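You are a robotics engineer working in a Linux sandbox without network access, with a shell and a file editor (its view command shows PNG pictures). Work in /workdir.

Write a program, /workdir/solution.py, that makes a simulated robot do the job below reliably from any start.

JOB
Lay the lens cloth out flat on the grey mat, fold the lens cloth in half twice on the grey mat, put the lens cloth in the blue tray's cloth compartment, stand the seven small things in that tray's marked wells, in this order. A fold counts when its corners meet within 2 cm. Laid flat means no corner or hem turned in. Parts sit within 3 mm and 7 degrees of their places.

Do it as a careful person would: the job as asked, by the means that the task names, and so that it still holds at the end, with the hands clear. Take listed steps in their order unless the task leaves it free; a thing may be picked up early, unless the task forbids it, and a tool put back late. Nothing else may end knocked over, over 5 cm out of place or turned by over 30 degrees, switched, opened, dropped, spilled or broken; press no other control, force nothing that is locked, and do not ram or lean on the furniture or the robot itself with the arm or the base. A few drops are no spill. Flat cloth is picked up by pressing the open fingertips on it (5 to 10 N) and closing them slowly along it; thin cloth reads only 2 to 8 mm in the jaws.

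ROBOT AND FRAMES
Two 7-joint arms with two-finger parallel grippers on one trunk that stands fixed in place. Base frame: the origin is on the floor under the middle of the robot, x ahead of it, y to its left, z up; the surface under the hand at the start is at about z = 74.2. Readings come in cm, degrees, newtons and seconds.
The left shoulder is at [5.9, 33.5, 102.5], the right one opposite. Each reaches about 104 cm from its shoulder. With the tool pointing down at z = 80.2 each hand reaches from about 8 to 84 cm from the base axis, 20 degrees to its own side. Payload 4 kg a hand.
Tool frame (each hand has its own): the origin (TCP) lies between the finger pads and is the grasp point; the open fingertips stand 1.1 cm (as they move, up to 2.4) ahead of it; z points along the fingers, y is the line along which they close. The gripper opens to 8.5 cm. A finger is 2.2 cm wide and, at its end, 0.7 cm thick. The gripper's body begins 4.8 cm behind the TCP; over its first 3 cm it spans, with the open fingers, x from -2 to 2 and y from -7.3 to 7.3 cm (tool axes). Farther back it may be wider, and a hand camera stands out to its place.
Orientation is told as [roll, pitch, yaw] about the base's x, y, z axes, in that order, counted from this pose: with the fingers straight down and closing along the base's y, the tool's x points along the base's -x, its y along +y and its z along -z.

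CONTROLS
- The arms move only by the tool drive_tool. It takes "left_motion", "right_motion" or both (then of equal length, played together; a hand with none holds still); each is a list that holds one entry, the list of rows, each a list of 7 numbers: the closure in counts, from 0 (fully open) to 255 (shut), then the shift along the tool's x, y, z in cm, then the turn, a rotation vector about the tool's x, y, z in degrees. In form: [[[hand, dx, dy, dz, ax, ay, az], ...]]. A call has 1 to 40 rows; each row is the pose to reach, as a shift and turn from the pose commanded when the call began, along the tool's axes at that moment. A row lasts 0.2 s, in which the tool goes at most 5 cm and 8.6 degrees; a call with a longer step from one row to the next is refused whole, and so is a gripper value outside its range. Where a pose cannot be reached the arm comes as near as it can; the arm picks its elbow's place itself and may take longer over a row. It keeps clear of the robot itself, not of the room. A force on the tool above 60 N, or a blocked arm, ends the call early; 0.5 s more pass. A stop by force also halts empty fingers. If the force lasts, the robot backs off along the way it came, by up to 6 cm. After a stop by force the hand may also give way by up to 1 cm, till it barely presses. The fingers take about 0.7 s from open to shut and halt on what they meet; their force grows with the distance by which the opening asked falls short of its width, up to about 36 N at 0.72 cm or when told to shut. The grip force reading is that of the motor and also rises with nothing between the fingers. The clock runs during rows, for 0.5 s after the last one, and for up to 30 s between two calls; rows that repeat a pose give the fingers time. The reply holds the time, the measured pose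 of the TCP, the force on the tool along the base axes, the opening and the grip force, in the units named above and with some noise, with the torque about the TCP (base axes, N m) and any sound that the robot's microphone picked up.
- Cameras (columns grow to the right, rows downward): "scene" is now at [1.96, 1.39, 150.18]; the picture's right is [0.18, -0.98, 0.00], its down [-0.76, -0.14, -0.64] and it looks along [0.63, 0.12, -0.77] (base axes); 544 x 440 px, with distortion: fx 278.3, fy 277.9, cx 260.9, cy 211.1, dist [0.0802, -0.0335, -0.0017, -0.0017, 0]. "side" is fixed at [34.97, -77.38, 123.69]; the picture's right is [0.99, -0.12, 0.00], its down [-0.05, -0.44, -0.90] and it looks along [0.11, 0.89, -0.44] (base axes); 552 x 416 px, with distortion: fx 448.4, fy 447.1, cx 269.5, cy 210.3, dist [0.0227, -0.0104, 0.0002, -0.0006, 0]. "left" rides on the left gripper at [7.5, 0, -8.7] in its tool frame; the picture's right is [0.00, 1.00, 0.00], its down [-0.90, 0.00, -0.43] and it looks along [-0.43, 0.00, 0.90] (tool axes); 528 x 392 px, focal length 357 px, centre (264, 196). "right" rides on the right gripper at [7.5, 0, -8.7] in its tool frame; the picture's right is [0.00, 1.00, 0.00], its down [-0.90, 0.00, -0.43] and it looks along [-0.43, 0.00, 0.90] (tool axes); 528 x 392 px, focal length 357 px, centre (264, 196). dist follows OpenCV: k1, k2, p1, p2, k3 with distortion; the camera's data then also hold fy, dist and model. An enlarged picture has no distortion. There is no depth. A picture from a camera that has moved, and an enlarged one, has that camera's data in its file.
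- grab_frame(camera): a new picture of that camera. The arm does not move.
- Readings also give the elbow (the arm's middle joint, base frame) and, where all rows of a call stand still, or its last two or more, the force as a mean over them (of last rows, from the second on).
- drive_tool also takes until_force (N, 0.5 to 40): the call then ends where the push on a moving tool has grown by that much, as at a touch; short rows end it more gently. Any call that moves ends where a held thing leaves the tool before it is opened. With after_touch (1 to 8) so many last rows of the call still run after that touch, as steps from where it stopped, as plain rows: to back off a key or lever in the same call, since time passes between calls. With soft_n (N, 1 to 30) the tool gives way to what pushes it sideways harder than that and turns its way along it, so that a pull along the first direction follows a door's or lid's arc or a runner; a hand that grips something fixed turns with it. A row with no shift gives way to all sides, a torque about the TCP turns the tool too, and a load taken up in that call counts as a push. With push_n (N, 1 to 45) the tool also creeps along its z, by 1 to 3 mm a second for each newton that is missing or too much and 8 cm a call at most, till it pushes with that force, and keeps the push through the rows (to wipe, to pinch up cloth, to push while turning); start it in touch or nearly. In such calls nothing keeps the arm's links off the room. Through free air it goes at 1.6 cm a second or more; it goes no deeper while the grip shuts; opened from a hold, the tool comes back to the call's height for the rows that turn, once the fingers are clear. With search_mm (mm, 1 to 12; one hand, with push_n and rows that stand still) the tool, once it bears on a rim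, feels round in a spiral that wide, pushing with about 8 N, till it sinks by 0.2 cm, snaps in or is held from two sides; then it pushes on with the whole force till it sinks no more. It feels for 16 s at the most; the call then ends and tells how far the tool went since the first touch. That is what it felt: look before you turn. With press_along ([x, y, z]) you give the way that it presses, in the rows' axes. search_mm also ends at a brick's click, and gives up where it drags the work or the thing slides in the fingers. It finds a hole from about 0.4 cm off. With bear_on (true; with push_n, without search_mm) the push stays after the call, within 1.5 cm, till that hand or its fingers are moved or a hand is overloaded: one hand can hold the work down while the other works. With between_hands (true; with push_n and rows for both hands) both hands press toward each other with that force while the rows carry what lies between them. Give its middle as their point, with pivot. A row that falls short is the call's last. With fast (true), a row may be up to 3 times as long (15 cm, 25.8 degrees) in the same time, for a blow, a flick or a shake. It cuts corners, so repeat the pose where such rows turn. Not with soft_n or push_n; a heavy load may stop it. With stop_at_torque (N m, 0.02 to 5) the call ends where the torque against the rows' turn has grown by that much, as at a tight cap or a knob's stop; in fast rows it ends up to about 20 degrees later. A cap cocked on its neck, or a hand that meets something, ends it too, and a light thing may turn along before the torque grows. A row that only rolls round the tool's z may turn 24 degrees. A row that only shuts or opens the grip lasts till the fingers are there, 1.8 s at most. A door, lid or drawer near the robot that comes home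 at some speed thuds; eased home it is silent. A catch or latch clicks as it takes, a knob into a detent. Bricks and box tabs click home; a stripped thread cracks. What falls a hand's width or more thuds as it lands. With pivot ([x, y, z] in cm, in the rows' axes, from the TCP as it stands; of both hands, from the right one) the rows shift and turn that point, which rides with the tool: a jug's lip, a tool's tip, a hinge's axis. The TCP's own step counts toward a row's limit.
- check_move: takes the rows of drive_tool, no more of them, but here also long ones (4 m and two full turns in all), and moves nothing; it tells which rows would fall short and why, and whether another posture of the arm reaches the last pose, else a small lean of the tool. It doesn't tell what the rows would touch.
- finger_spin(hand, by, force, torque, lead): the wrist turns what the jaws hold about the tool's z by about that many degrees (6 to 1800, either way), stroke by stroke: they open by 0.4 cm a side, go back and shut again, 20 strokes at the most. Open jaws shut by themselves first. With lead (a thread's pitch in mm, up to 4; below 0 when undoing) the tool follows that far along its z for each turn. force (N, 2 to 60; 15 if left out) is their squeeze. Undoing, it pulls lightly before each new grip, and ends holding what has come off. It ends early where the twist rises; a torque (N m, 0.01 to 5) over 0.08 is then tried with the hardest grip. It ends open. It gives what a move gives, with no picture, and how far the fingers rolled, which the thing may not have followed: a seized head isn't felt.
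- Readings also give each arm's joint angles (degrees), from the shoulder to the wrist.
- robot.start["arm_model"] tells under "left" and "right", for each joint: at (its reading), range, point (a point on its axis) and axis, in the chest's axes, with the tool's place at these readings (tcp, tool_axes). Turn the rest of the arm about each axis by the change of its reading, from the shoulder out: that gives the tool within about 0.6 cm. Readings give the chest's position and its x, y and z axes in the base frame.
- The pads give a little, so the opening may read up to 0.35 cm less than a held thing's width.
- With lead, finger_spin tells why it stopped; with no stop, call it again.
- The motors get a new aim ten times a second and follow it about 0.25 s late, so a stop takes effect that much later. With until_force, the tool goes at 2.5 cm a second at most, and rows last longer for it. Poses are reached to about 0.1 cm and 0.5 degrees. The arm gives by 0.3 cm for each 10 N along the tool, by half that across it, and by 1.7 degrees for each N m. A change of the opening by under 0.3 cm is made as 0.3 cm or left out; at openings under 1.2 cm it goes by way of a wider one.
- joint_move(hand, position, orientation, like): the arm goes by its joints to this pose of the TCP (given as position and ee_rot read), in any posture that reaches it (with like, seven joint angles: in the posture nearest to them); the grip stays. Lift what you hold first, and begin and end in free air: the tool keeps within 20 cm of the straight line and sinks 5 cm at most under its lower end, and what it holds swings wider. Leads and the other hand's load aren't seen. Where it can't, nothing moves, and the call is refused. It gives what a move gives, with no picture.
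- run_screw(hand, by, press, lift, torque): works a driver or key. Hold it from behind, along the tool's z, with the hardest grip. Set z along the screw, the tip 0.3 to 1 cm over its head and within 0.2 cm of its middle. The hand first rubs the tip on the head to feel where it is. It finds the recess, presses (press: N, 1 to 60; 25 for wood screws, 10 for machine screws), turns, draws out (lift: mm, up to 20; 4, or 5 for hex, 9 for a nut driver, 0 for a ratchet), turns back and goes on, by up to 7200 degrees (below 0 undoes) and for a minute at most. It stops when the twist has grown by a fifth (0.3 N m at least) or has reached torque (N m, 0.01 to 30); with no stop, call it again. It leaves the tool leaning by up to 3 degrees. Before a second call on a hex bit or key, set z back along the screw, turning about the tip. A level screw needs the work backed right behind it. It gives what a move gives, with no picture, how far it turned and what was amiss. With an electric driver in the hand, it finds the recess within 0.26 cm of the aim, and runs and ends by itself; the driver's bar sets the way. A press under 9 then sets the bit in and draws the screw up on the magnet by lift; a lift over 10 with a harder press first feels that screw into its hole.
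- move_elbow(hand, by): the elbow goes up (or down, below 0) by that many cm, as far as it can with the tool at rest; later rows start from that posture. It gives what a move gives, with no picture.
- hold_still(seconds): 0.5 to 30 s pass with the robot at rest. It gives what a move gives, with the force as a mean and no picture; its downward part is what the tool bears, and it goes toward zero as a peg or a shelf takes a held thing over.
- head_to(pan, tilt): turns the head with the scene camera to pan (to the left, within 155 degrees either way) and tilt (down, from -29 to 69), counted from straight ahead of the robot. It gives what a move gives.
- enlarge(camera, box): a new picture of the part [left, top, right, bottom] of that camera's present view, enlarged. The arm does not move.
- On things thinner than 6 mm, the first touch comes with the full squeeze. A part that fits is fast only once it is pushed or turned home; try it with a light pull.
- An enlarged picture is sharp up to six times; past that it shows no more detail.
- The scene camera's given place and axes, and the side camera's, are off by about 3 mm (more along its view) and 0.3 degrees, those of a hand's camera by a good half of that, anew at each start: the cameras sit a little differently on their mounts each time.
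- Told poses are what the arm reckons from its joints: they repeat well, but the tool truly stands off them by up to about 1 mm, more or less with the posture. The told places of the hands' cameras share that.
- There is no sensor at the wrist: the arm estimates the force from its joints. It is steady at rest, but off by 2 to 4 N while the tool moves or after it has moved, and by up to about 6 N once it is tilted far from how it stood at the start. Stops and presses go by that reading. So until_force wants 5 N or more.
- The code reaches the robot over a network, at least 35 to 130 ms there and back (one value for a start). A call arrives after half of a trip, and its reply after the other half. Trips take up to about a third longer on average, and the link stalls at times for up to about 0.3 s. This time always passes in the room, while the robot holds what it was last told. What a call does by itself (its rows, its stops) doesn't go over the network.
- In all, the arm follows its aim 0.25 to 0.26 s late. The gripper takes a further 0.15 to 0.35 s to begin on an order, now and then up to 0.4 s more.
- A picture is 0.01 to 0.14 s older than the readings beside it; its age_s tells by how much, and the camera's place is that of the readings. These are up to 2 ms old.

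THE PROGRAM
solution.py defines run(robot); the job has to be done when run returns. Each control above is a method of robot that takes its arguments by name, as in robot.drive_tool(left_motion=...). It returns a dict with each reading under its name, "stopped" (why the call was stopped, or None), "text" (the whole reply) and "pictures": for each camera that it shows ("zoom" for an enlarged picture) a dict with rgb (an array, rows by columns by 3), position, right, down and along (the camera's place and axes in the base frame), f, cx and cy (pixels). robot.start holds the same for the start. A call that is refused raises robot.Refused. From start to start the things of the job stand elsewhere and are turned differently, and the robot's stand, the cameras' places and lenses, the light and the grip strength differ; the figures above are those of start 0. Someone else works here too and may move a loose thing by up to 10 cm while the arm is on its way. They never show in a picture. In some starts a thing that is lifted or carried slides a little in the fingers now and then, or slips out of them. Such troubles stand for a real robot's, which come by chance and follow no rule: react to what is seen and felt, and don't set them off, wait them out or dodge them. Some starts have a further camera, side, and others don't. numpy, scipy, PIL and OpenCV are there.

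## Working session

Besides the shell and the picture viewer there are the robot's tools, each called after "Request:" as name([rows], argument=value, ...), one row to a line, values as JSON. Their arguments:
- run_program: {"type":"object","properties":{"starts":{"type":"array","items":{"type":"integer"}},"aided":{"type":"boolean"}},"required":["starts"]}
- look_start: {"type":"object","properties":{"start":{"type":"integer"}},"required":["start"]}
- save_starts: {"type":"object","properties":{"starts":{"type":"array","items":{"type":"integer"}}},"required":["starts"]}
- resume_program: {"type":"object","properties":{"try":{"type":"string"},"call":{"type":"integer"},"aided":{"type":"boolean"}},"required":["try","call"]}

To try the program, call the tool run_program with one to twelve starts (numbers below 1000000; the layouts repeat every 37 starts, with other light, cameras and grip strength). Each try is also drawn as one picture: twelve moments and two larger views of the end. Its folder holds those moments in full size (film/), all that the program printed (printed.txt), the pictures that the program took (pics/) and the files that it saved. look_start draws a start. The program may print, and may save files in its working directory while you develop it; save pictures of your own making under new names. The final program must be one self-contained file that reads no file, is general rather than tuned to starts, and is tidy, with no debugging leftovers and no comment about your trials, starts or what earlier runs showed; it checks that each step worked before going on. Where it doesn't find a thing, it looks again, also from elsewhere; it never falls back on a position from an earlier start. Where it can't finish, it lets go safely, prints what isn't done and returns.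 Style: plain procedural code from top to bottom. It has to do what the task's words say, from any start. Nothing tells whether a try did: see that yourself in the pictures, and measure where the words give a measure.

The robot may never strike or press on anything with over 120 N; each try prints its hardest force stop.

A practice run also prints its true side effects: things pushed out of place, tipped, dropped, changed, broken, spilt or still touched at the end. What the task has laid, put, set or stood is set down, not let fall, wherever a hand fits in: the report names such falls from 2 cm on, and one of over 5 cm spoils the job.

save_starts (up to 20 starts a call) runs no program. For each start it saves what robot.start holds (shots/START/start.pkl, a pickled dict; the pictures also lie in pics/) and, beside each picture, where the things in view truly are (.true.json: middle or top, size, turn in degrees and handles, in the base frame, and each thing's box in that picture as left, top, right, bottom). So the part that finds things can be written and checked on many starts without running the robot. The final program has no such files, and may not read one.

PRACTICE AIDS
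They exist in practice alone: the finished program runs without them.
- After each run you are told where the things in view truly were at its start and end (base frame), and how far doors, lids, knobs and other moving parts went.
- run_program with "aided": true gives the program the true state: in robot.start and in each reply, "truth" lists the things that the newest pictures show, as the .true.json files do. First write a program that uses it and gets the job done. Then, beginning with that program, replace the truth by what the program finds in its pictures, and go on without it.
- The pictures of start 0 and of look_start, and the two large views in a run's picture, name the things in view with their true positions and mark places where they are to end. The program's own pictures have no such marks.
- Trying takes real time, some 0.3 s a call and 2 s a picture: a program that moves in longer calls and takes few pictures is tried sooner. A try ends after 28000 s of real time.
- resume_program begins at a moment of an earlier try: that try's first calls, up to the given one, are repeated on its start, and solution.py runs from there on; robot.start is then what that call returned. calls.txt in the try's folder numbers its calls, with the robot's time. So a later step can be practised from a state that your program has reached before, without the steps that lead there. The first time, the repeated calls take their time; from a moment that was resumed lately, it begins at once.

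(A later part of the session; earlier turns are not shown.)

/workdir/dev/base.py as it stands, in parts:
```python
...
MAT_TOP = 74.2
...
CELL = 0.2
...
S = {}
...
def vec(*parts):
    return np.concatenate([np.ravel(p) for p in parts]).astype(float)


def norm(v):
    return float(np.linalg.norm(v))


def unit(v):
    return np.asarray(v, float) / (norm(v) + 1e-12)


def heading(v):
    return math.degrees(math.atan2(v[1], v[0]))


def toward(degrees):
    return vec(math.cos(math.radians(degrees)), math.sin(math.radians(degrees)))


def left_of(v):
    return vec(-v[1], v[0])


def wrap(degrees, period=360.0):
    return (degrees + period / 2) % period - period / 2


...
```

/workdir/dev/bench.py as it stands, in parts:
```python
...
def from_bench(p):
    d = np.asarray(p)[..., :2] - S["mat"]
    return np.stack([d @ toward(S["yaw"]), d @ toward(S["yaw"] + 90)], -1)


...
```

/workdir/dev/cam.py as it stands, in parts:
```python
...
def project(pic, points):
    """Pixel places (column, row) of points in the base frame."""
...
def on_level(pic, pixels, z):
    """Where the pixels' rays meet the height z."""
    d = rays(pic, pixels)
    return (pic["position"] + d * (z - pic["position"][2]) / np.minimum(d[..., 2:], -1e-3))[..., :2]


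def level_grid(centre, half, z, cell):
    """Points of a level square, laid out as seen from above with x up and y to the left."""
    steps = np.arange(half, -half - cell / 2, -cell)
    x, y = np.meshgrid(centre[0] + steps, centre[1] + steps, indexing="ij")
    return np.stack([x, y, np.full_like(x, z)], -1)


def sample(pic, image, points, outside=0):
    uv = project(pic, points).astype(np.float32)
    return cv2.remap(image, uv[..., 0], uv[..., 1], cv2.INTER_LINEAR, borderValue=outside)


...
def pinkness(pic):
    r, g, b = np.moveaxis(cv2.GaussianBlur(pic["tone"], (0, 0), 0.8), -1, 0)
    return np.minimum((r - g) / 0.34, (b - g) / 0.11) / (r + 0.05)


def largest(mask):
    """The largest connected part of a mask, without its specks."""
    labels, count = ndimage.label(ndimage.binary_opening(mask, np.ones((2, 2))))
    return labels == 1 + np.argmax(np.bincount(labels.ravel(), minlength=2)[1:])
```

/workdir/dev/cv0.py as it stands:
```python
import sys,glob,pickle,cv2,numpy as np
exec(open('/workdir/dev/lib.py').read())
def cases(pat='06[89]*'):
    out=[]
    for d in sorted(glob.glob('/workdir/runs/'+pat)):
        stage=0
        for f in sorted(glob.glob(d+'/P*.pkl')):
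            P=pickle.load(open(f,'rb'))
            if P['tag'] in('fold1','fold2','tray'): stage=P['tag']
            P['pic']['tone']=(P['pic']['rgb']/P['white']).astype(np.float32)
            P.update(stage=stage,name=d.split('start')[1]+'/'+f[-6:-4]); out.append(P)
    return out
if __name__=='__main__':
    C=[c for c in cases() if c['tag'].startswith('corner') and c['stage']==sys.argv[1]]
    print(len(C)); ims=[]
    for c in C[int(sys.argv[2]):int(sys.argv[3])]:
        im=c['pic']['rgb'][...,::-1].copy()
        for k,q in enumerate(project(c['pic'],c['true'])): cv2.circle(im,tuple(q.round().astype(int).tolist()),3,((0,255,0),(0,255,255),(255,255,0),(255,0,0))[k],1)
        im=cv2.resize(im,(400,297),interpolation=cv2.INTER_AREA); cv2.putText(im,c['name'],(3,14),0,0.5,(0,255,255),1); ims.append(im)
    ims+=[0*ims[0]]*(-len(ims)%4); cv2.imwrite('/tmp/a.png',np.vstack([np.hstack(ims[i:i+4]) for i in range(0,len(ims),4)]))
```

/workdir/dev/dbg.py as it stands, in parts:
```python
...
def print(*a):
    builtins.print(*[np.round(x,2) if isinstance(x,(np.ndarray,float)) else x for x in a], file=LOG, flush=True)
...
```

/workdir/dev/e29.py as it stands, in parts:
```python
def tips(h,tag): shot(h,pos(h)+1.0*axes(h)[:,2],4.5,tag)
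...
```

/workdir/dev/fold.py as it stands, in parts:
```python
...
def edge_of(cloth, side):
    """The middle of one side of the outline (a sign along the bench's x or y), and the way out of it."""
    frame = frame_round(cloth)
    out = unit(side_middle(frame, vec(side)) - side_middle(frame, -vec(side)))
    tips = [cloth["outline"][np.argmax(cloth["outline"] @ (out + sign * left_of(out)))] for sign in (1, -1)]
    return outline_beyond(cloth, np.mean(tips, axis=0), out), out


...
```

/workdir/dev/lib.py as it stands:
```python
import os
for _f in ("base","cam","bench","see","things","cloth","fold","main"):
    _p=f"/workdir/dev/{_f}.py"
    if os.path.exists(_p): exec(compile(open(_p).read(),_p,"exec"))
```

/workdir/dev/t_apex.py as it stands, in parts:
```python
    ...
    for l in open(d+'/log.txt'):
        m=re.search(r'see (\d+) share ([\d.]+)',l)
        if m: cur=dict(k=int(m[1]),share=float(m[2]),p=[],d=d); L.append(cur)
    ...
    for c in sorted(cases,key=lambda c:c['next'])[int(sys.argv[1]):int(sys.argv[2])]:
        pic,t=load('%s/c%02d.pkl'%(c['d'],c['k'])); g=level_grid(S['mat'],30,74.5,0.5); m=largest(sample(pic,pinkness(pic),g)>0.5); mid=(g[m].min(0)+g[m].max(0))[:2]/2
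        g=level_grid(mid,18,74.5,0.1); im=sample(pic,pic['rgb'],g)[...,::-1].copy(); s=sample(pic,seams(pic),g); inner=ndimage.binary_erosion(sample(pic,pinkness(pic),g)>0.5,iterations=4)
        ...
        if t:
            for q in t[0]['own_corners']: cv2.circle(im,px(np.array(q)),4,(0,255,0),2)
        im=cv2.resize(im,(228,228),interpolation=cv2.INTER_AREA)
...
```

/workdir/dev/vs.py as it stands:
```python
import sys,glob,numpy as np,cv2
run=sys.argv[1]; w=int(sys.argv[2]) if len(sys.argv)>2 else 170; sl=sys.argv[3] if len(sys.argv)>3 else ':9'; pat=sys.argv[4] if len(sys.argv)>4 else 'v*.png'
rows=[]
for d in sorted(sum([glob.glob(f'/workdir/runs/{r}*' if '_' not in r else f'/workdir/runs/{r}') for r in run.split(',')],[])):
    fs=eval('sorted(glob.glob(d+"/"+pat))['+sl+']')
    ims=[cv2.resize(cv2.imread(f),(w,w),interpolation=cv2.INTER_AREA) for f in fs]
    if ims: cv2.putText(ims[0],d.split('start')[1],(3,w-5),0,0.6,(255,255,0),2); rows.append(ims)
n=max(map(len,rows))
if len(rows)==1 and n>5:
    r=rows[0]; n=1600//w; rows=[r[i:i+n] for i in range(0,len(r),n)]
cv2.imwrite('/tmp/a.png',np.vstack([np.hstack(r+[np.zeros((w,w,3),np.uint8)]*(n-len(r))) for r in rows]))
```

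View /tmp/a.png

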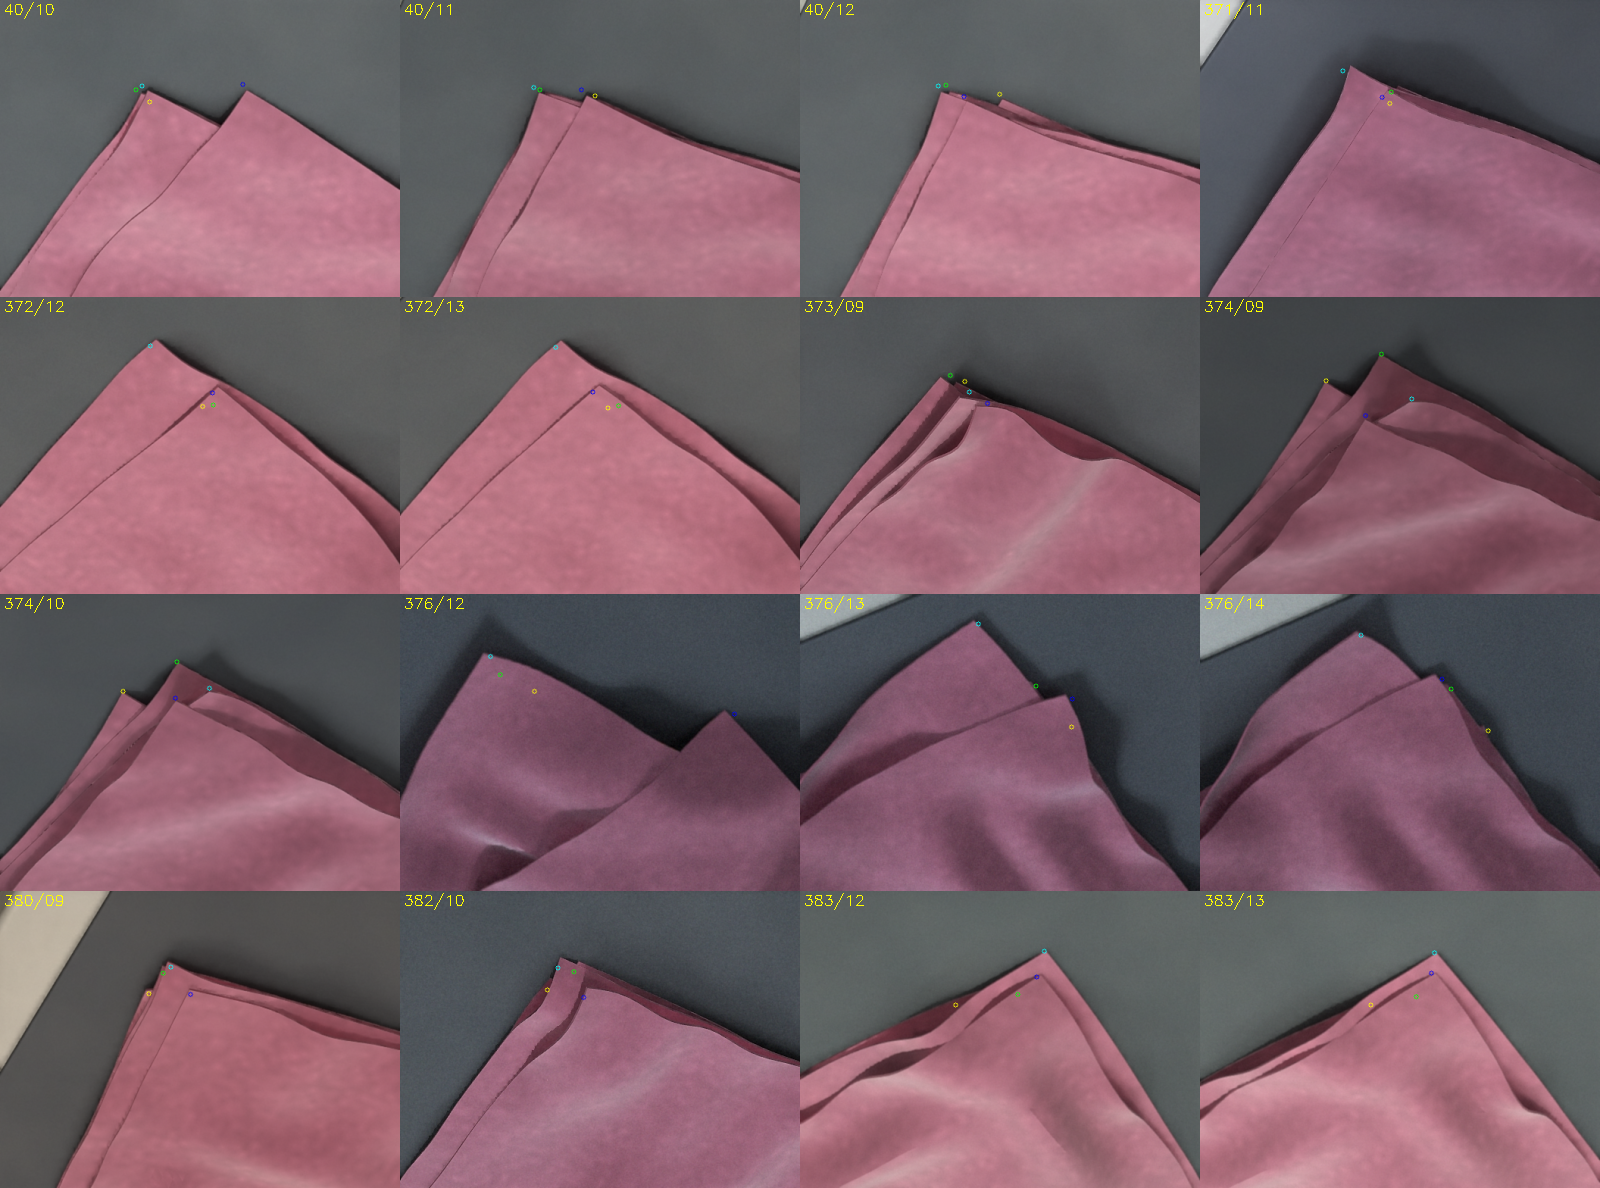

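```bash
cd /workdir; for d in runs/069_start37[12346] runs/069_start38[023]; do echo == $d; grep -A40 SQUARED $d/log.txt | grep -E "SQUARED|shut|hung|FOLD2|hems" | cut -c1-210; done
```

```text
== runs/069_start371
#264 t=545 rt=1511 SQUARED [14.9 30. ] [-13.4 -15.3] [[0.0,0.0,0.2],[0.3,0.0,1.3],[-1.5,29.3,0.0],[-1.4,29.3,0.1]] P 0.3 0.1 XY 29.35 top 75.6
   hems [[-14.05, -4.06], [-14.52, 3.17]] [0.81 0.3 ] strength 10.243899
   hems [[-13.98, -4.06], [-14.5, 3.17]] [0.78 1.02] strength 24.507875
   hems [[-13.85, -4.05], [-14.32, 3.19]] [1.17 1.32] strength 24.359554
   shut right w 0.41 pitch 22 lean [22.  1.] err [ 0.1 -0.2  0.7]
   shut left w 0.41 pitch 18 lean [-17.  -1.] err [0.1 0.1 0.6]
#291 t=588 rt=1601   shut [-13.1 -12.2] [[0.0,0.0,0.3],[0.6,0.0,1.1],[-2.3,22.8,0.4],[-0.9,22.9,0.4]] P 0.6 1.4 XY 22.98 top 77.7
#294 t=591 rt=1619   hung [-13.   -1.7] [[0.0,0.0,3.4],[0.9,0.4,3.4],[-1.7,1.1,3.3],[0.1,1.8,3.5]] P 0.98 1.93 XY 2.69 top 92.5
#302 t=612 rt=1687 FOLD2 True [16.3 15.3] [-13.6   7.4] [[0.0,0.0,0.0],[0.2,-0.4,0.0],[-1.8,0.1,0.3],[-0.4,0.1,0.6]] P 0.45 1.4 XY 2.06 top 76.2
== runs/069_start372
#135 t=234 rt=581 SQUARED [14.8 29.8] [-12.8 -15.3] [[0.0,0.0,0.0],[-0.2,-0.5,0.0],[-0.2,29.1,0.0],[-0.1,29.0,0.3]] P 0.54 0.14 XY 29.6 top 76.5
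   hems [[-13.32, -4.64], [-13.48, 2.61]] [0.63 0.36] strength 19.586172
   hems [[-13.3, -4.64], [-13.49, 2.61]] [0.75 1.17] strength 40.642418
   hems [[-13.34, -4.64], [-13.53, 2.61]] [1.05 1.5 ] strength 43.248795
   shut right w 0.35 pitch 22 lean [22. -1.] err [0.1 0.2 0.6]
   shut left w 0.61 pitch 18 lean [-18.  -1.] err [ 0.  -0.4  0.6]
#162 t=278 rt=691   shut [-13.2 -12.1] [[0.0,0.0,0.0],[0.2,-0.4,0.0],[-0.5,23.2,0.0],[1.3,22.9,0.3]] P 0.45 1.82 XY 23.61 top 78.5
#165 t=281 rt=715   hung [-11.9  -2.5] [[0.0,0.0,3.7],[1.0,-1.3,3.9],[-1.9,3.9,3.6],[0.1,3.6,3.6]] P 1.64 2.02 XY 5.95 top 92.5
#173 t=300 rt=808 FOLD2 True [17.1 15.4] [-11.4   7.1] [[0.0,0.0,0.0],[-0.2,-0.3,0.0],[-3.0,0.4,0.0],[-0.5,0.5,0.3]] P 0.36 2.5 XY 3.03 top 77.1
== runs/069_start373
#182 t=391 rt=1311 SQUARED [15.  30.3] [-13.1 -13.8] [[0.0,0.0,0.2],[0.2,0.1,1.2],[-0.1,29.6,0.4],[-0.1,29.2,0.7]] P 0.22 0.4 XY 29.6 top 76.8
   hems [[-13.74, -2.58], [-13.7, 4.67]] [0.45 0.27] strength 30.954609
   hems [[-13.74, -2.58], [-13.66, 4.67]] [1.41 1.02] strength 42.26347
   shut right w 0.36 pitch 22 lean [22.  1.] err [0.1 0.3 0.6]
   shut left w 0.25 pitch 18 lean [-18.   0.] err [0.1 0.2 0.5]
#201 t=422 rt=1388   shut [-14.3  -9.9] [[0.0,0.0,0.3],[0.8,0.5,1.1],[2.1,23.2,0.9],[2.6,22.6,0.7]] P 0.94 0.78 XY 23.3 top 77.4
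#204 t=427 rt=1416   hung [-13.2   0.4] [[0.0,0.0,3.2],[0.9,-1.1,3.9],[0.7,2.2,3.2],[1.3,1.9,3.4]] P 1.42 0.67 XY 3.31 top 92.3
#212 t=448 rt=1489 FOLD2 True [16.2 14.9] [-12.4   7.2] [[0.0,0.0,0.0],[0.5,0.0,0.0],[0.4,0.5,1.1],[1.1,0.3,1.0]] P 0.5 0.73 XY 1.14 top 76.8
== runs/069_start374
#193 t=413 rt=1238 SQUARED [14.9 30. ] [ -8.5 -13.2] [[0.0,0.0,0.2],[-0.1,-0.3,0.3],[1.2,29.4,0.3],[1.1,29.3,0.3]] P 0.32 0.14 XY 29.74 top 75.4
   hems [[-8.33, -1.9], [-8.11, 5.35]] [0.48 0.87] strength 50.0992
   hems [[-8.32, -1.9], [-8.12, 5.35]] [1.14 1.41] strength 32.352463
   shut right w 0.29 pitch 22 lean [22. -1.] err [0.1 0.1 0.6]
   shut left w 0.25 pitch 18 lean [-17.   1.] err [ 0.1 -0.1  0.5]
#212 t=448 rt=1326   shut [ -8.2 -10.5] [[0.0,0.0,0.4],[0.1,0.3,0.5],[1.4,25.0,0.4],[1.2,23.5,0.2]] P 0.32 1.53 XY 25.05 top 77.3
#215 t=451 rt=1349   hung [-7.3  0. ] [[0.0,0.0,1.9],[-0.3,0.7,3.6],[0.6,2.3,2.2],[0.2,2.0,4.0]] P 0.76 0.5 XY 2.38 top 92.4
#223 t=472 rt=1421 FOLD2 True [16.7 16.1] [-6.9  8.8] [[0.0,0.0,0.0],[-1.0,-1.7,0.0],[1.2,-0.3,1.0],[0.4,-1.7,0.8]] P 1.97 1.61 XY 2.61 top 76.0
== runs/069_start376
#186 t=354 rt=995 SQUARED [15.1 29.9] [-14.8 -11.5] [[0.0,0.0,0.0],[0.0,-0.6,0.2],[-0.1,29.4,0.0],[-0.1,28.9,0.1]] P 0.6 0.5 XY 30.0 top 74.8
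   hems [[-14.95, -1.13], [-15.02, 6.12]] [0.48 0.27] strength 11.19239
   hems [[-14.84, -1.13], [-14.98, 6.12]] [0.66 0.96] strength 22.163519
   hems [[-14.85, -1.13], [-14.99, 6.12]] [1.11 1.53] strength 16.444817
   shut right w 0.32 pitch 22 lean [22. -1.] err [-0.   0.   0.6]
   shut left w 0.4 pitch 1 lean [-1.  0.] err [0.1 0.  0.6]
#213 t=395 rt=1122   shut [-15.1  -8.7] [[0.0,0.0,0.3],[0.3,-0.2,0.3],[-0.7,22.9,0.2],[0.2,21.1,0.2]] P 0.36 2.01 XY 23.12 top 77.6
#216 t=399 rt=1146   hung [-14.3   0.3] [[0.0,0.0,4.1],[0.3,0.3,3.9],[-0.0,7.1,4.0],[6.8,4.1,2.1]] P 0.42 7.43 XY 7.94 top 91.6
#224 t=417 rt=1217 FOLD2 False [17.9 15.5] [-14.1   7. ] [[0.0,0.0,0.0],[1.2,-0.1,0.0],[-0.7,0.9,0.6],[7.1,1.9,0.0]] P 1.2 7.86 XY 7.86 top 78.2
== runs/069_start380
#206 t=418 rt=1070 SQUARED [15.2 29.8] [-14.9 -13.6] [[0.0,0.0,0.0],[-0.1,0.2,0.0],[0.8,29.8,0.0],[0.8,29.7,0.3]] P 0.22 0.1 XY 29.81 top 76.7
   hems [[-14.89, -2.12], [-14.72, 5.13]] [0.81 0.39] strength 5.853636
   hems [[-14.9, -2.12], [-14.73, 5.13]] [1.14 0.96] strength 28.645544
   shut right w 0.36 pitch 22 lean [23. -0.] err [ 0.1 -0.2  0.6]
   shut left w 0.16 pitch 18 lean [-18.  -0.] err [-0.1 -0.1  0.5]
#225 t=454 rt=1163   shut [-14.4 -10.8] [[0.0,0.0,0.0],[0.2,0.3,0.1],[-0.5,23.8,0.0],[1.0,23.7,0.3]] P 0.36 1.5 XY 23.81 top 77.3
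#228 t=457 rt=1186   hung [-16.3   1.3] [[0.0,0.0,3.4],[0.3,-0.0,4.0],[0.1,1.3,3.3],[0.9,1.6,4.0]] P 0.3 0.85 XY 1.84 top 92.2
#236 t=477 rt=1250 FOLD2 True [15.5 15.2] [-16.4   7.2] [[0.0,0.0,0.2],[-0.0,-0.9,0.2],[0.1,0.3,0.2],[1.0,-0.1,0.5]] P 0.9 0.98 XY 1.28 top 77.5
== runs/069_start382
#228 t=479 rt=1331 SQUARED [15.2 30. ] [-13.1 -13.4] [[0.0,0.0,0.3],[-0.5,-0.1,0.4],[0.6,29.5,0.0],[0.6,29.6,0.9]] P 0.51 0.1 XY 29.72 top 75.5
   hems [[-13.48, -2.45], [-13.34, 4.8]] [0.39 0.39] strength 8.000004
   hems [[-13.49, -2.45], [-13.34, 4.8]] [0.84 0.96] strength 75.35236
   hems [[-13.48, -2.45], [-13.33, 4.8]] [1.2  1.44] strength 58.142902
   shut right w 0.51 pitch 22 lean [22. -1.] err [-0.1  0.   0.5]
   shut left w 0.29 pitch 18 lean [-18.  -0.] err [-0.1  0.   0.5]
#255 t=519 rt=1428   shut [-13.  -10.5] [[0.0,0.0,0.4],[0.1,-0.2,0.5],[0.3,23.5,0.0],[0.9,23.4,0.6]] P 0.22 0.61 XY 23.7 top 78.1
#258 t=523 rt=1450   hung [-12.4  -0.9] [[0.0,0.0,3.6],[-0.7,0.2,4.2],[-0.4,2.5,3.4],[0.5,3.8,3.7]] P 0.73 1.58 XY 3.83 top 92.5
#266 t=544 rt=1523 FOLD2 True [15.6 15.2] [-12.1   7.5] [[0.0,0.0,0.0],[-0.4,-1.0,0.0],[-0.5,-0.1,0.0],[0.3,-0.0,1.0]] P 1.08 0.81 XY 1.22 top 76.0
== runs/069_start383
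#248 t=528 rt=1582 SQUARED [15.1 30.1] [-13.2 -11.3] [[0.0,0.0,0.0],[-1.2,0.4,0.0],[1.9,29.8,0.0],[1.6,29.6,0.0]] P 1.26 0.36 XY 29.87 top 75.8
   hems [[-14.02, -0.01], [-13.28, 7.21]] [0. 0.] strength 1.6674558
   hems [[-13.07, -0.1], [-12.55, 7.13]] [0.42 0.48] strength 76.98407
   hems [[-13.08, -0.1], [-12.56, 7.13]] [1.2  1.23] strength 45.555527
   shut right w 0.35 pitch 21 lean [21. -2.] err [ 0.  -0.   0.6]
   shut left w 0.68 pitch -4 lean [ 4. -0.] err [0.2 0.1 0.6]
#275 t=574 rt=1675   shut [-14.  -8.] [[0.0,0.0,0.0],[-0.2,0.3,0.0],[1.9,23.3,0.0],[2.7,22.5,0.1]] P 0.36 1.13 XY 23.39 top 78.0
#278 t=577 rt=1695   hung [-11.2   3.2] [[0.0,0.0,3.4],[0.2,-0.4,4.3],[-1.6,-0.8,3.4],[-1.0,1.0,5.2]] P 0.45 1.9 XY 1.9 top 92.4
#286 t=596 rt=1752 FOLD2 True [16.6 14.7] [-10.    5.7] [[0.0,0.0,0.0],[-1.0,-1.7,0.2],[-0.8,1.7,0.0],[-0.3,1.0,0.2]] P 1.97 0.86 XY 3.41 top 77.4
```

```bash
cd /workdir; cat dev/e47.py dev/e45.py; ls runs | tr '\n' ' ' | cut -c1-3000; head -30 runs/069_start372/calls.txt | cut -c1-200
```

```text
def run(robot):
    begin(robot); note(S["robot"].hold_still(seconds=0.5)); pic=photo("scene"); m=truth("grey mat")[0]
    S.update(mat=vec(m["top"][:2]),yaw=m["yaw"]+90.0,hands=list(HANDS),opening={h:width(h) for h in HANDS})
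    S["tray"]=vec(on_bench(-1.5,-32),S["yaw"])
    g=level_grid(S["mat"],18,MAT_TOP,0.5); t=sample(pic,pic["rgb"].astype(np.float32),g).reshape(-1,3); t=t[t[:,0]<1.1*t[:,1]]
    for c in CAMERAS+("side",): S["white"][c]=np.median(t,0)*WHITE_OVER_MAT
    c=tc(); l=from_bench(c); S["order"]=list(np.argsort(l[:,1])[[1,0,3,2]]); folds2()
def run(robot):
    begin(robot); find_bench(); mark("bench",S["mat"],S["yaw"])
    for phi,l1,l2 in ((0,15,15),(0,15,25),(0,25,5),(20,20,10),(35,20,10),(55,15,15)):
        a=math.radians(phi); ex=7.5*math.cos(a)+15*math.sin(a); ey=15*math.cos(a)+7.5*math.sin(a)
        mid=on_bench(np.clip(45-S["mat"][0],-(17.5-ex),17.5-ex),np.clip(-S["mat"][1],-(17.5-ey),17.5-ey)); inw=toward(phi); way=-left_of(inw)
        leans={"right":l1*inw,"left":-l2*inw}; xy={"right":mid-6.6*inw,"left":mid+6.6*inw}
        def rep(tag,P):
            print("  ",phi,l1,l2,tag,*["%s err %.1f lean %s"%(h[0],norm(pos(h)-P[h]),attitude(h)[1].round()) for h in HANDS],"apart %.1f"%arms_apart({h:dict(xy=pos(h)[:2],lean=attitude(h)[1]) for h in HANDS}),(S["now"]["stopped"] or "")[:60])
        try:
            hover({h:dict(xy=xy[h],yaw=wrist_yaw(h,xy[h],heading(leans[h])),lean=leans[h]) for h in HANDS},6.6); rep("low",{h:vec(xy[h],78.5) for h in HANDS})
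            P={h:vec(xy[h]-12*way,92) for h in HANDS}; move({h:[dict(p=vec(xy[h],86),opening=0),dict(p=P[h],lean=leans[h],opening=0)] for h in HANDS},rest=1); rep("high",P)
            P={h:vec(xy[h]+6*way,77.6) for h in HANDS}; move({h:[dict(p=P[h],lean=leans[h]-10*way,opening=0)] for h in HANDS},rest=1); rep("end",P)
        except Exception as e: print("exc",e)
        park()
003_start0 004_start0 005_start1 005_start3 006_start1 006_start11 006_start16 006_start27 006_start3 006_start4 007_start27 008_start27 009_start27 010_start27 011_start27 012_start27 013_start27 014_start27 015_start27 016_start27 017_start27 018_start27 019_start27 020_start27 021_start27 022_start27 023_start27 024_start27 025_start0 025_start13 025_start16 025_start20 025_start22 025_start28 025_start5 025_start6 026_start0 026_start13 026_start16 026_start20 026_start22 026_start26 026_start28 026_start3 026_start6 026_start7 027_start0 027_start13 027_start16 027_start20 027_start22 027_start26 027_start28 027_start3 027_start6 027_start7 028_start3 029_start3 030_start3 031_start3 032_start3 033_start3 034_start3 035_start3 036_start3 037_start3 038_start3 039_start3 040_start0 040_start1 040_start13 040_start16 040_start2 040_start20 040_start22 040_start4 040_start6 040_start7 040_start8 040_start9 041_start13 041_start131 041_start20 041_start28 041_start3 041_start40 041_start45 041_start50 041_start57 041_start8 041_start9 041_start94 042_start0 042_start13 042_start16 042_start21 042_start35 042_start44 042_start47 042_start52 042_start6 042_start60 042_start68 042_start71 043_start13 043_start21 043_start43 043_start5 043_start58 043_start6 044_start40 045_start40 046_start40 047_start40 048_start40 049_start40 050_start40 051_start40 052_start40 053_start40 054_start40 055_start40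 056_start40 057_start40 058_start40 059_start40 060_start40 061_start40 062_start40 063_start40 064_start40 065_start0 065_start11 065_start13 065_start16 065_start18 065_start6 065_start7 066_start40 067_start40 068_start40 069_start370 069_start371 069_start372 069_start373 069_start374 069_start376 069_start377 069_start378 069_start379 069_start380 069_start382 069_start383 
1 0.1 s grab_frame
2 5.5 s joint_move
3 16.1 s joint_move
4 16.3 s grab_frame
5 17.4 s head_to
6 17.6 s grab_frame
7 18.4 s enlarge
8 21.6 s drive_tool
9 28.6 s drive_tool
10 28.7 s grab_frame
11 34.6 s drive_tool
12 34.8 s grab_frame
13 37.3 s drive_tool
14 39.7 s drive_tool
15 41.4 s drive_tool
16 41.5 s grab_frame
17 47.4 s drive_tool
18 47.5 s grab_frame
19 53.5 s drive_tool
20 54.4 s grab_frame
21 55.4 s drive_tool
22 55.6 s grab_frame
23 57.3 s head_to
24 57.4 s grab_frame
25 57.6 s enlarge
26 59.2 s drive_tool
27 59.3 s grab_frame
28 61.3 s head_to
29 61.5 s grab_frame
30 61.6 s enlarge
```

```bash
cd /workdir; cat > dev/t_skew.py <<'EOF'
exec(open('dev/lib.py').read())
import pickle,glob
def load(f):
    pic,white,mat,yaw,t=pickle.load(open(f,'rb')); pic['tone']=(pic['rgb']/white).astype(np.float32); S.update(mat=mat,yaw=yaw); return pic,t
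def cloth_from(pic):
    g=level_grid(S['mat'],30,74.4,0.5); m=largest(sample(pic,pinkness(pic),g)>0.5); low,high=g[m].min(0),g[m].max(0)
    grid = level_grid((low + high) / 2, max(high - low) / 2 + 4, MAT_TOP + 0.2, CELL)
    mask = ndimage.binary_fill_holes(largest(sample(pic, pinkness(pic), grid) > 0.5))
    edge = max(cv2.findContours(mask.astype(np.uint8), cv2.RETR_EXTERNAL, cv2.CHAIN_APPROX_NONE)[0], key=len)[:, 0]
    points = grid[mask][:, :2]
    return dict(pic=pic,mask=mask,grid=grid,points=points,outline=grid[edge[:,1],edge[:,0],:2],middle=points.mean(0),share=len(points)*CELL**2/900)
if __name__=='__main__':
  ims=[]
  for d in sorted(glob.glob('runs/069*')):
    L=open(d+'/log.txt').read().split('\n'); k=None
    for l in L:
        m=re.search(r'see (\d+) share',l)
        if m: kk=int(m[1])
        if 'SQUARED' in l: k=kk
        if 'FOLD2' in l: res=l[l.index('[['):][:66]
    if not k: continue
    pic,t=load(d+'/c%02d.pkl'%k); c=cloth_from(pic); (hem,out),(cr,be)=edge_of(c,(-1,0)),edge_of(c,(1,0))
    C=np.array(t[0]['own_corners'])[:,:2]; l=from_bench(C); n=left_of(unit(cr-hem)); R=C[l[:,1]<l[:,1].mean()].mean(0); Lf=C[l[:,1]>l[:,1].mean()].mean(0)
    refl=Lf-2*((Lf-hem)@n)*n
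    print(d[-3:],S['mat'].round(),'pred',(refl-R).round(1),'line',round(heading(cr-hem),1),res)
    g=level_grid(c['middle'],17,74.4,0.085); im=sample(pic,pic['rgb'],g)[...,::-1].copy()
    px=lambda q:tuple(int(v) for v in ((c['middle']+17-q[:2])/0.085)[::-1])
    for q in (hem,cr,*C): cv2.circle(im,px(q),3,(0,255,0),1)
    cv2.putText(im,d[-3:],(3,90),0,0.6,(0,255,255),1); ims.append(im[70:330])
  cv2.imwrite('/tmp/a.png',np.vstack([np.hstack(ims[i:i+4]) for i in (0,4)]))
EOF
python3 dev/t_skew.py
```

```text
371 [52. -0.] pred [-0.5  0.5] line 2.0 [[0.0,0.0,0.0],[0.2,-0.4,0.0],[-1.8,0.1,0.3],[-0.4,0.1,0.6]] P 0.4
372 [52.  4.] pred [-0.1 -0.3] line -0.0 [[0.0,0.0,0.0],[-0.2,-0.3,0.0],[-3.0,0.4,0.0],[-0.5,0.5,0.3]] P 0.
373 [51. -6.] pred [-0.9  0.3] line -1.6 [[0.0,0.0,0.0],[0.5,0.0,0.0],[0.4,0.5,1.1],[1.1,0.3,1.0]] P 0.5 0.
374 [47. -5.] pred [0.4 0.7] line -2.0 [[0.0,0.0,0.0],[-1.0,-1.7,0.0],[1.2,-0.3,1.0],[0.4,-1.7,0.8]] P 1.
376 [ 61. -16.] pred [-0.5 -0.8] line -1.2 [[0.0,0.0,0.0],[1.2,-0.1,0.0],[-0.7,0.9,0.6],[7.1,1.9,0.0]] P 1.2 
380 [56. -5.] pred [0.4 0.2] line -0.4 [[0.0,0.0,0.2],[-0.0,-0.9,0.2],[0.1,0.3,0.2],[1.0,-0.1,0.5]] P 0.9
382 [51. -6.] pred [ 0.5 -0.3] line -0.4 [[0.0,0.0,0.0],[-0.4,-1.0,0.0],[-0.5,-0.1,0.0],[0.3,-0.0,1.0]] P 1
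383 [ 52. -25.] pred [-0.6 -0.1] line -6.0 [[0.0,0.0,0.0],[-1.0,-1.7,0.2],[-0.8,1.7,0.0],[-0.3,1.0,0.2]] P 1.
```

View /tmp/a.png

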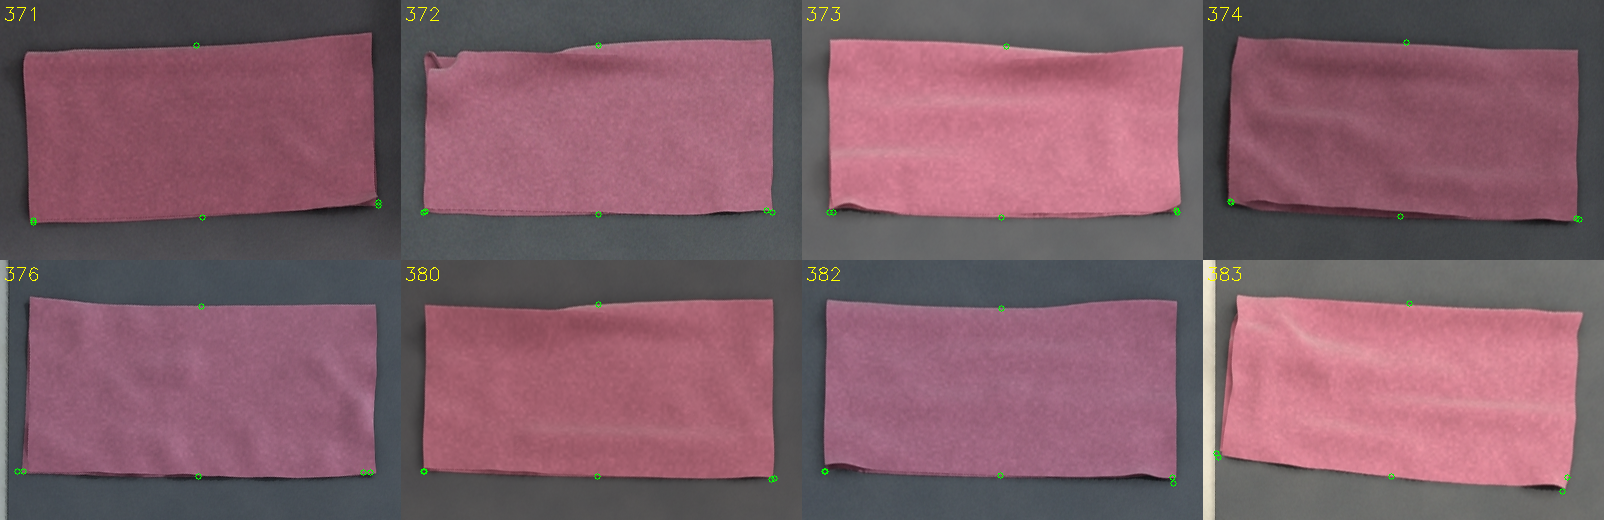

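```bash
cd /workdir; python3 dev/vs.py 069_start370,069_start377,069_start378,069_start379,069_start383,069_start371,069_start373 133 :12; grep -E "see |drag|two|pinch" runs/069_start378/log.txt | cut -c1-170 | head -40
```

```text
#33 t=62 rt=93 see 1 share 0.21 size [10.36 25.07] gaps [0.69 2.46 2.05 3.51] 0.23 [[7.3, 38.0], [14.1, 32.1], [18.5, 15.6], [20.8, 27.1]]
   pinch left [17.52 18.11] -154 [-0. -0.] cost 0 w 0.36 err 0.02
#47 t=94 rt=252 see 2 share 0.3 size [30.12 12.3 ] gaps [2.47 0.32 2.41 5.5 ] 0.32 [[-5.2, -4.8], [-0.3, -7.9], [12.9, 15.6], [10.2, 8.7]]
   pinch left [10.71  9.6 ] -131 [-0. -0.] cost 0 w 0.88 err 0.08
   pinch right [-0.32 -4.51] -296 [0. 0.] cost 15 w 0.2 err 0.11
   two: 40.72 1 17
#62 t=128 rt=377 see 3 share 0.88 size [29.86 29.53] gaps [0.78 3.41 0.55 3.51] 0.89 [[-6.1, -15.7], [19.3, -9.3], [18.3, 16.0], [-6.8, 9.4]]
   drag [[-6.4, 10.5], [-5.0, -14.3]] [[-5.3, 1.0], [-8.5, -0.0]]
#71 t=146 rt=411 see 4 share 0.91 size [30.1 29.8] gaps [1.12 3.35 0.15 2.09] 0.92 [[-14.6, -15.5], [14.4, -15.7], [15.7, 11.4], [-10.3, 10.5]]
   drag [[15.3, 11.1], [14.5, -14.5]] [[1.7, 1.2], [4.2, 0.5]]
#80 t=162 rt=444 see 5 share 0.93 size [30.2  29.58] gaps [2.05 2.9  0.26 0.29] 0.95 [[-11.5, -16.9], [18.0, -15.5], [16.0, 11.8], [-10.3, 9.7]]
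   drag [[-10.3, -15.5], [17.7, -14.2]] [[-0.9, -2.4], [-0.7, -3.8]]
#89 t=186 rt=480 see 6 share 0.96 size [30.  29.6] gaps [1.   2.33 0.2  0.28] 0.97 [[-12.3, -19.1], [17.2, -18.9], [16.9, 9.6], [-10.7, 7.7]]
   drag [[16.2, 9.2], [16.8, -17.6]] [[3.0, 1.4], [3.1, 0.6]]
#98 t=200 rt=510 see 7 share 0.96 size [30.  29.6] gaps [1.7  2.28 0.2  0.2 ] 0.98 [[-12.1, -19.0], [17.5, -18.8], [17.1, 9.4], [-10.7, 7.7]]
   drag [[15.8, 8.8], [-10.0, 8.1]] [[-0.9, 4.2], [-1.3, 4.2]]
#107 t=227 rt=554 see 8 share 0.97 size [30.24 29.85] gaps [1.76 1.45 0.29 0.42] 0.99 [[-13.3, -16.1], [16.3, -16.7], [16.6, 11.9], [-11.3, 11.6]]
   drag [[-11.4, 11.5], [-12.2, -14.9]] [[-3.4, 1.3], [-2.7, 0.7]]
#116 t=243 rt=587 see 9 share 0.98 size [30.2 29.8] gaps [1.08 1.52 0.2  0.2 ] 1.0 [[-15.6, -15.5], [14.2, -15.6], [14.4, 13.2], [-14.0, 12.4]]
   pinch left [-12.53  11.17] -90 [-0. -0.] cost 0 w 0.24 err 0.11
   pinch right [-13.15 -12.91] -270 [0. 0.] cost 0 w 0.2 err 0.08
   two: 0.47 -1 17
#131 t=281 rt=708 see 10 share 0.86 size [27.53 29.54] gaps [0.54 1.83 0.83 0.39] 0.88 [[-19.3, -13.5], [8.3, -13.3], [6.8, 15.6], [-19.7, 12.4]]
   drag [[6.0, 15.0], [7.3, -12.0]] [[7.9, -1.1], [6.8, -2.0]]
#140 t=298 rt=749 see 11 share 0.97 size [29.6 30. ] gaps [0.2  1.98 1.22 0.4 ] 0.98 [[-15.3, -15.2], [13.9, -15.0], [13.5, 14.7], [-15.0, 12.2]]
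   drag [[-13.6, -13.8], [12.8, -13.6]] [[0.5, -3.0], [1.3, -3.0]]
#149 t=322 rt=801 see 12 share 0.97 size [29.6 30.4] gaps [0.28 2.24 0.2  0.63] 0.98 [[-15.1, -18.0], [14.6, -17.4], [14.2, 12.3], [-14.0, 9.7]]
   pinch left [11.74  9.94] -90 [ 0. -0.] cost 0 w 0.24 err 0.13
   pinch right [ 11.86 -14.4 ] -270 [-0.  0.] cost 0 w 0.2 err 0.0
   two: -0.32 1 17
#164 t=359 rt=958 see 13 share 0.91 size [29.07 30.05] gaps [0.68 2.05 0.57 1.48] 0.93 [[-6.4, -16.9], [19.3, -14.7], [20.4, 14.1], [-6.7, 10.8]]
   drag [[-6.5, 10.6], [-4.9, -15.4]] [[-6.6, 1.0], [-8.5, 0.6]]
#173 t=376 rt=1004 see 14 share 0.98 size [30.41 29.87] gaps [0.19 1.6  0.18 1.06] 1.0 [[-14.6, -16.1], [15.1, -16.2], [15.4, 12.9], [-12.6, 12.1]]
   drag [[-13.1, -14.7], [14.1, -14.8]] [[-0.8, -3.2], [-0.8, -2.8]]
#182 t=401 rt=1052 see 15 share 0.98 size [29.78 30.56] gaps [0.16 1.95 0.14 0.87] 1.0 [[-15.3, -18.7], [14.3, -18.8], [14.5, 10.6], [-13.5, 9.3]]
   drag [[14.1, 10.1], [-12.3, 9.8]] [[-0.1, 3.7], [-0.8, 3.0]]
#191 t=425 rt=1103 see 16 share 0.98 size [30.16 30.23] gaps [0.3  1.82 0.08 1.01] 1.0 [[-13.8, -17.4], [15.7, -15.5], [14.4, 14.1], [-13.8, 10.9]]
   pinch left [-12.35   9.76] -178 [-0. -0.] cost 0 w 0.24 err 0.62
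   pinch right [-11.63 -15.15] -178 [-0. -0.] cost 39 w 0.0 err 0.71
#202 t=446 rt=1154 see 17 share 0.91 size [29.58 29.91] gaps [0.55 4.3  3.11 0.34] 0.92 [[-14.1, -12.8], [14.7, -15.4], [13.2, 14.2], [-14.1, 9.4]]
```

View /tmp/a.png

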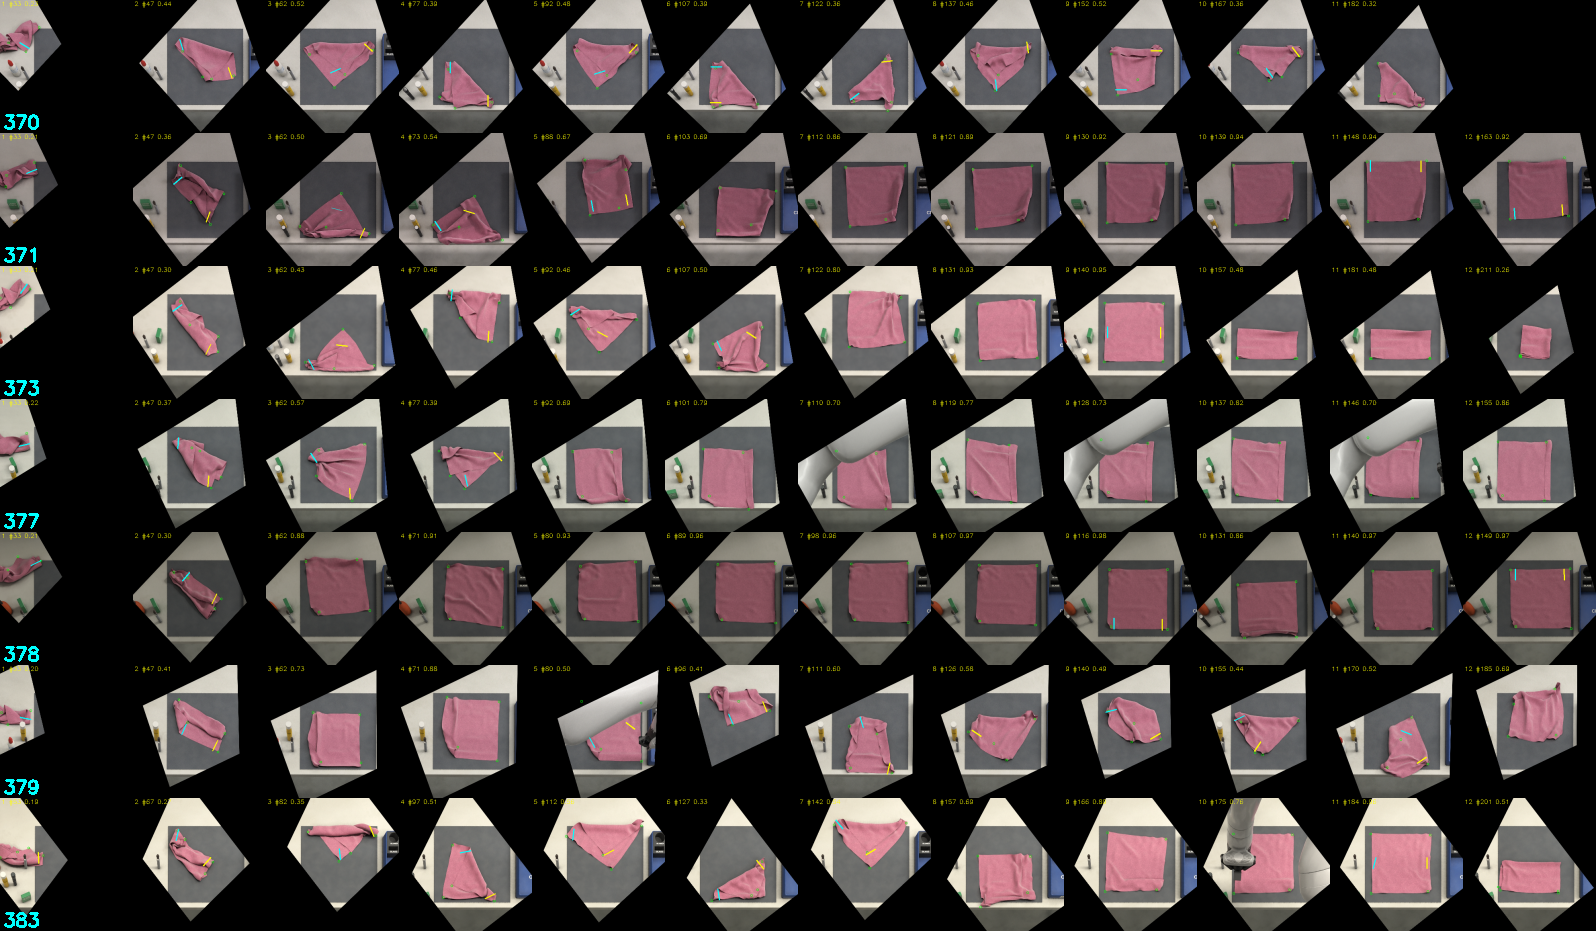

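```bash
cd /workdir; cat > dev/cv1.py <<'EOF'
exec(open('/workdir/dev/cv0.py').read().split("if __name__")[0])
FINE=0.04
def edge_marks(light, inside, slope):
    """From 0 to 1: how plainly a layer's edge that runs at about 45 degrees, up or down by slope, shows at each place."""
    fine=[ndimage.gaussian_filter(light,1.2,order=o) for o in ((2,0),(1,0))]
    steps=fine[1]-ndimage.gaussian_filter(light,4,order=(1,0))
    marks=0
    for raw in (fine[0],steps):
        best=0
        for a in range(20,71,10):
            line=np.zeros((25,25),np.uint8); d=np.round(12*toward(slope*a)).astype(int)
            cv2.line(line,(12-d).tolist(),(12+d).tolist(),1)
            along=cv2.filter2D(raw,-1,line/line.sum())
            best=np.maximum(best,along/(1.5*np.median(abs(along[inside]))))
        marks=np.maximum(marks,np.clip((best-K0)/K1,0,1))
    return marks
K0,K1=3.5,4
def read_corner(pic,corner,inward):
    v,u=np.meshgrid(np.arange(-4,7,FINE),np.arange(-6,6,FINE),indexing="ij")
    grid=vec(corner[:2],corner[2])+v[...,None]*vec(inward,0)+u[...,None]*vec(left_of(inward),0)
    pink=sample(pic,pinkness(pic),grid,np.nan); cloth=ndimage.binary_fill_holes(largest(pink>0.5))
    light=np.log(cv2.remap(pic["tone"].sum(-1),*np.moveaxis(project(pic,grid).astype(np.float32),-1,0),cv2.INTER_LINEAR,borderMode=cv2.BORDER_REPLICATE)+0.02)
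    inside=ndimage.binary_erosion(cloth,iterations=5); border=cloth&~ndimage.binary_erosion(cloth|np.isnan(pink),iterations=3,border_value=1)
    sums=[];M=[]
    for slope in (-1,1):
        marks=np.maximum(edge_marks(light,inside,slope)*cloth,border); M.append(marks)
        deeper=ndimage.maximum_filter1d(np.roll(marks,-7,0)*(v<6.5),100,axis=0,origin=-50,mode="constant")
        worth=(marks-0.8*deeper-(~cloth&~np.isnan(pink)))[:,::2]
        worth=worth[:,::-slope]
        total=worth.copy()
        for k in range(1,total.shape[1]):
            total[:,k]+=0.96*ndimage.maximum_filter1d(np.roll(total[:,k-1],-1),4,origin=-2,mode="constant")
        sums.append(total[:,::-slope])
    score=np.minimum(*sums)+0.3*(sums[0]+sums[1])
    i,j=np.unravel_index(score.argmax(),score.shape)
    top=grid[i,2*j,:2]
    edge=max(cv2.findContours(cloth.astype(np.uint8),cv2.RETR_EXTERNAL,cv2.CHAIN_APPROX_NONE)[0],key=len)
    poly=cv2.approxPolyDP(edge,0.12/FINE,True)[:,0]; tips=[]
    for a,b,c in zip(np.roll(poly,1,0),poly,np.roll(poly,-1,0)):
        turn=wrap(heading(b-a)-heading(c-b)); out=unit(unit(b-a)+unit(b-c))
        if turn>50 and out[1]<-0.6 and not np.isnan(pink[max(b[1]-4,0):b[1]+5,max(b[0]-4,0):b[0]+5]).any(): tips.append(grid[b[1],b[0],:2])
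    return top,tips,score.max(),grid,np.maximum(*M)
if __name__=='__main__':
    C=[c for c in cases() if c['tag'].startswith('corner') and c['stage']==sys.argv[1]]; ims=[]
    print(len(C))
    for c in C[int(sys.argv[2]):int(sys.argv[3])]:
        co,inw,sl=c['extra']; co=vec(co[:2],co[2] if sys.argv[1]!='fold1' else 74.5); top,tips,sc,g,m=read_corner(c['pic'],co,inw)
        im=sample(c['pic'],c['pic']['rgb'],g)[...,::-1].copy(); im=(im*(1-0.6*m[...,None])).astype(np.uint8)
        px=lambda q:(int(((q[:2]-co[:2])@left_of(inw)+6)/FINE),int(((q[:2]-co[:2])@inw+4)/FINE))
        T=on_level(c['pic'],project(c['pic'],c['true']),co[2]); k=3 if sys.argv[1]!='fold1' or 'left' in c['tag'] else 1
        for n,q in enumerate(T): cv2.circle(im,px(q),3,((0,255,0),(0,255,255),(255,255,0),(255,0,0))[n],1)
        cv2.drawMarker(im,px(top),(255,255,255),cv2.MARKER_CROSS,14,1)
        for t in tips: cv2.drawMarker(im,px(t),(0,0,255),cv2.MARKER_SQUARE,7,1)
        cv2.putText(im,"%s e%.1f s%.0f"%(c['name'],norm(top-T[k]),sc),(3,14),0,0.5,(0,255,255),1); ims.append(im[:240,20:280] if 0 else cv2.resize(im,(266,244),interpolation=cv2.INTER_AREA))
    ims+=[0*ims[0]]*(-len(ims)%6); cv2.imwrite('/tmp/a.png',np.vstack([np.hstack(ims[i:i+6]) for i in range(0,len(ims),6)]))
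EOF
time python3 dev/cv1.py fold2 0 18
```

```text
17
real	0m5.405s
user	0m4.940s
sys	0m0.387s
```

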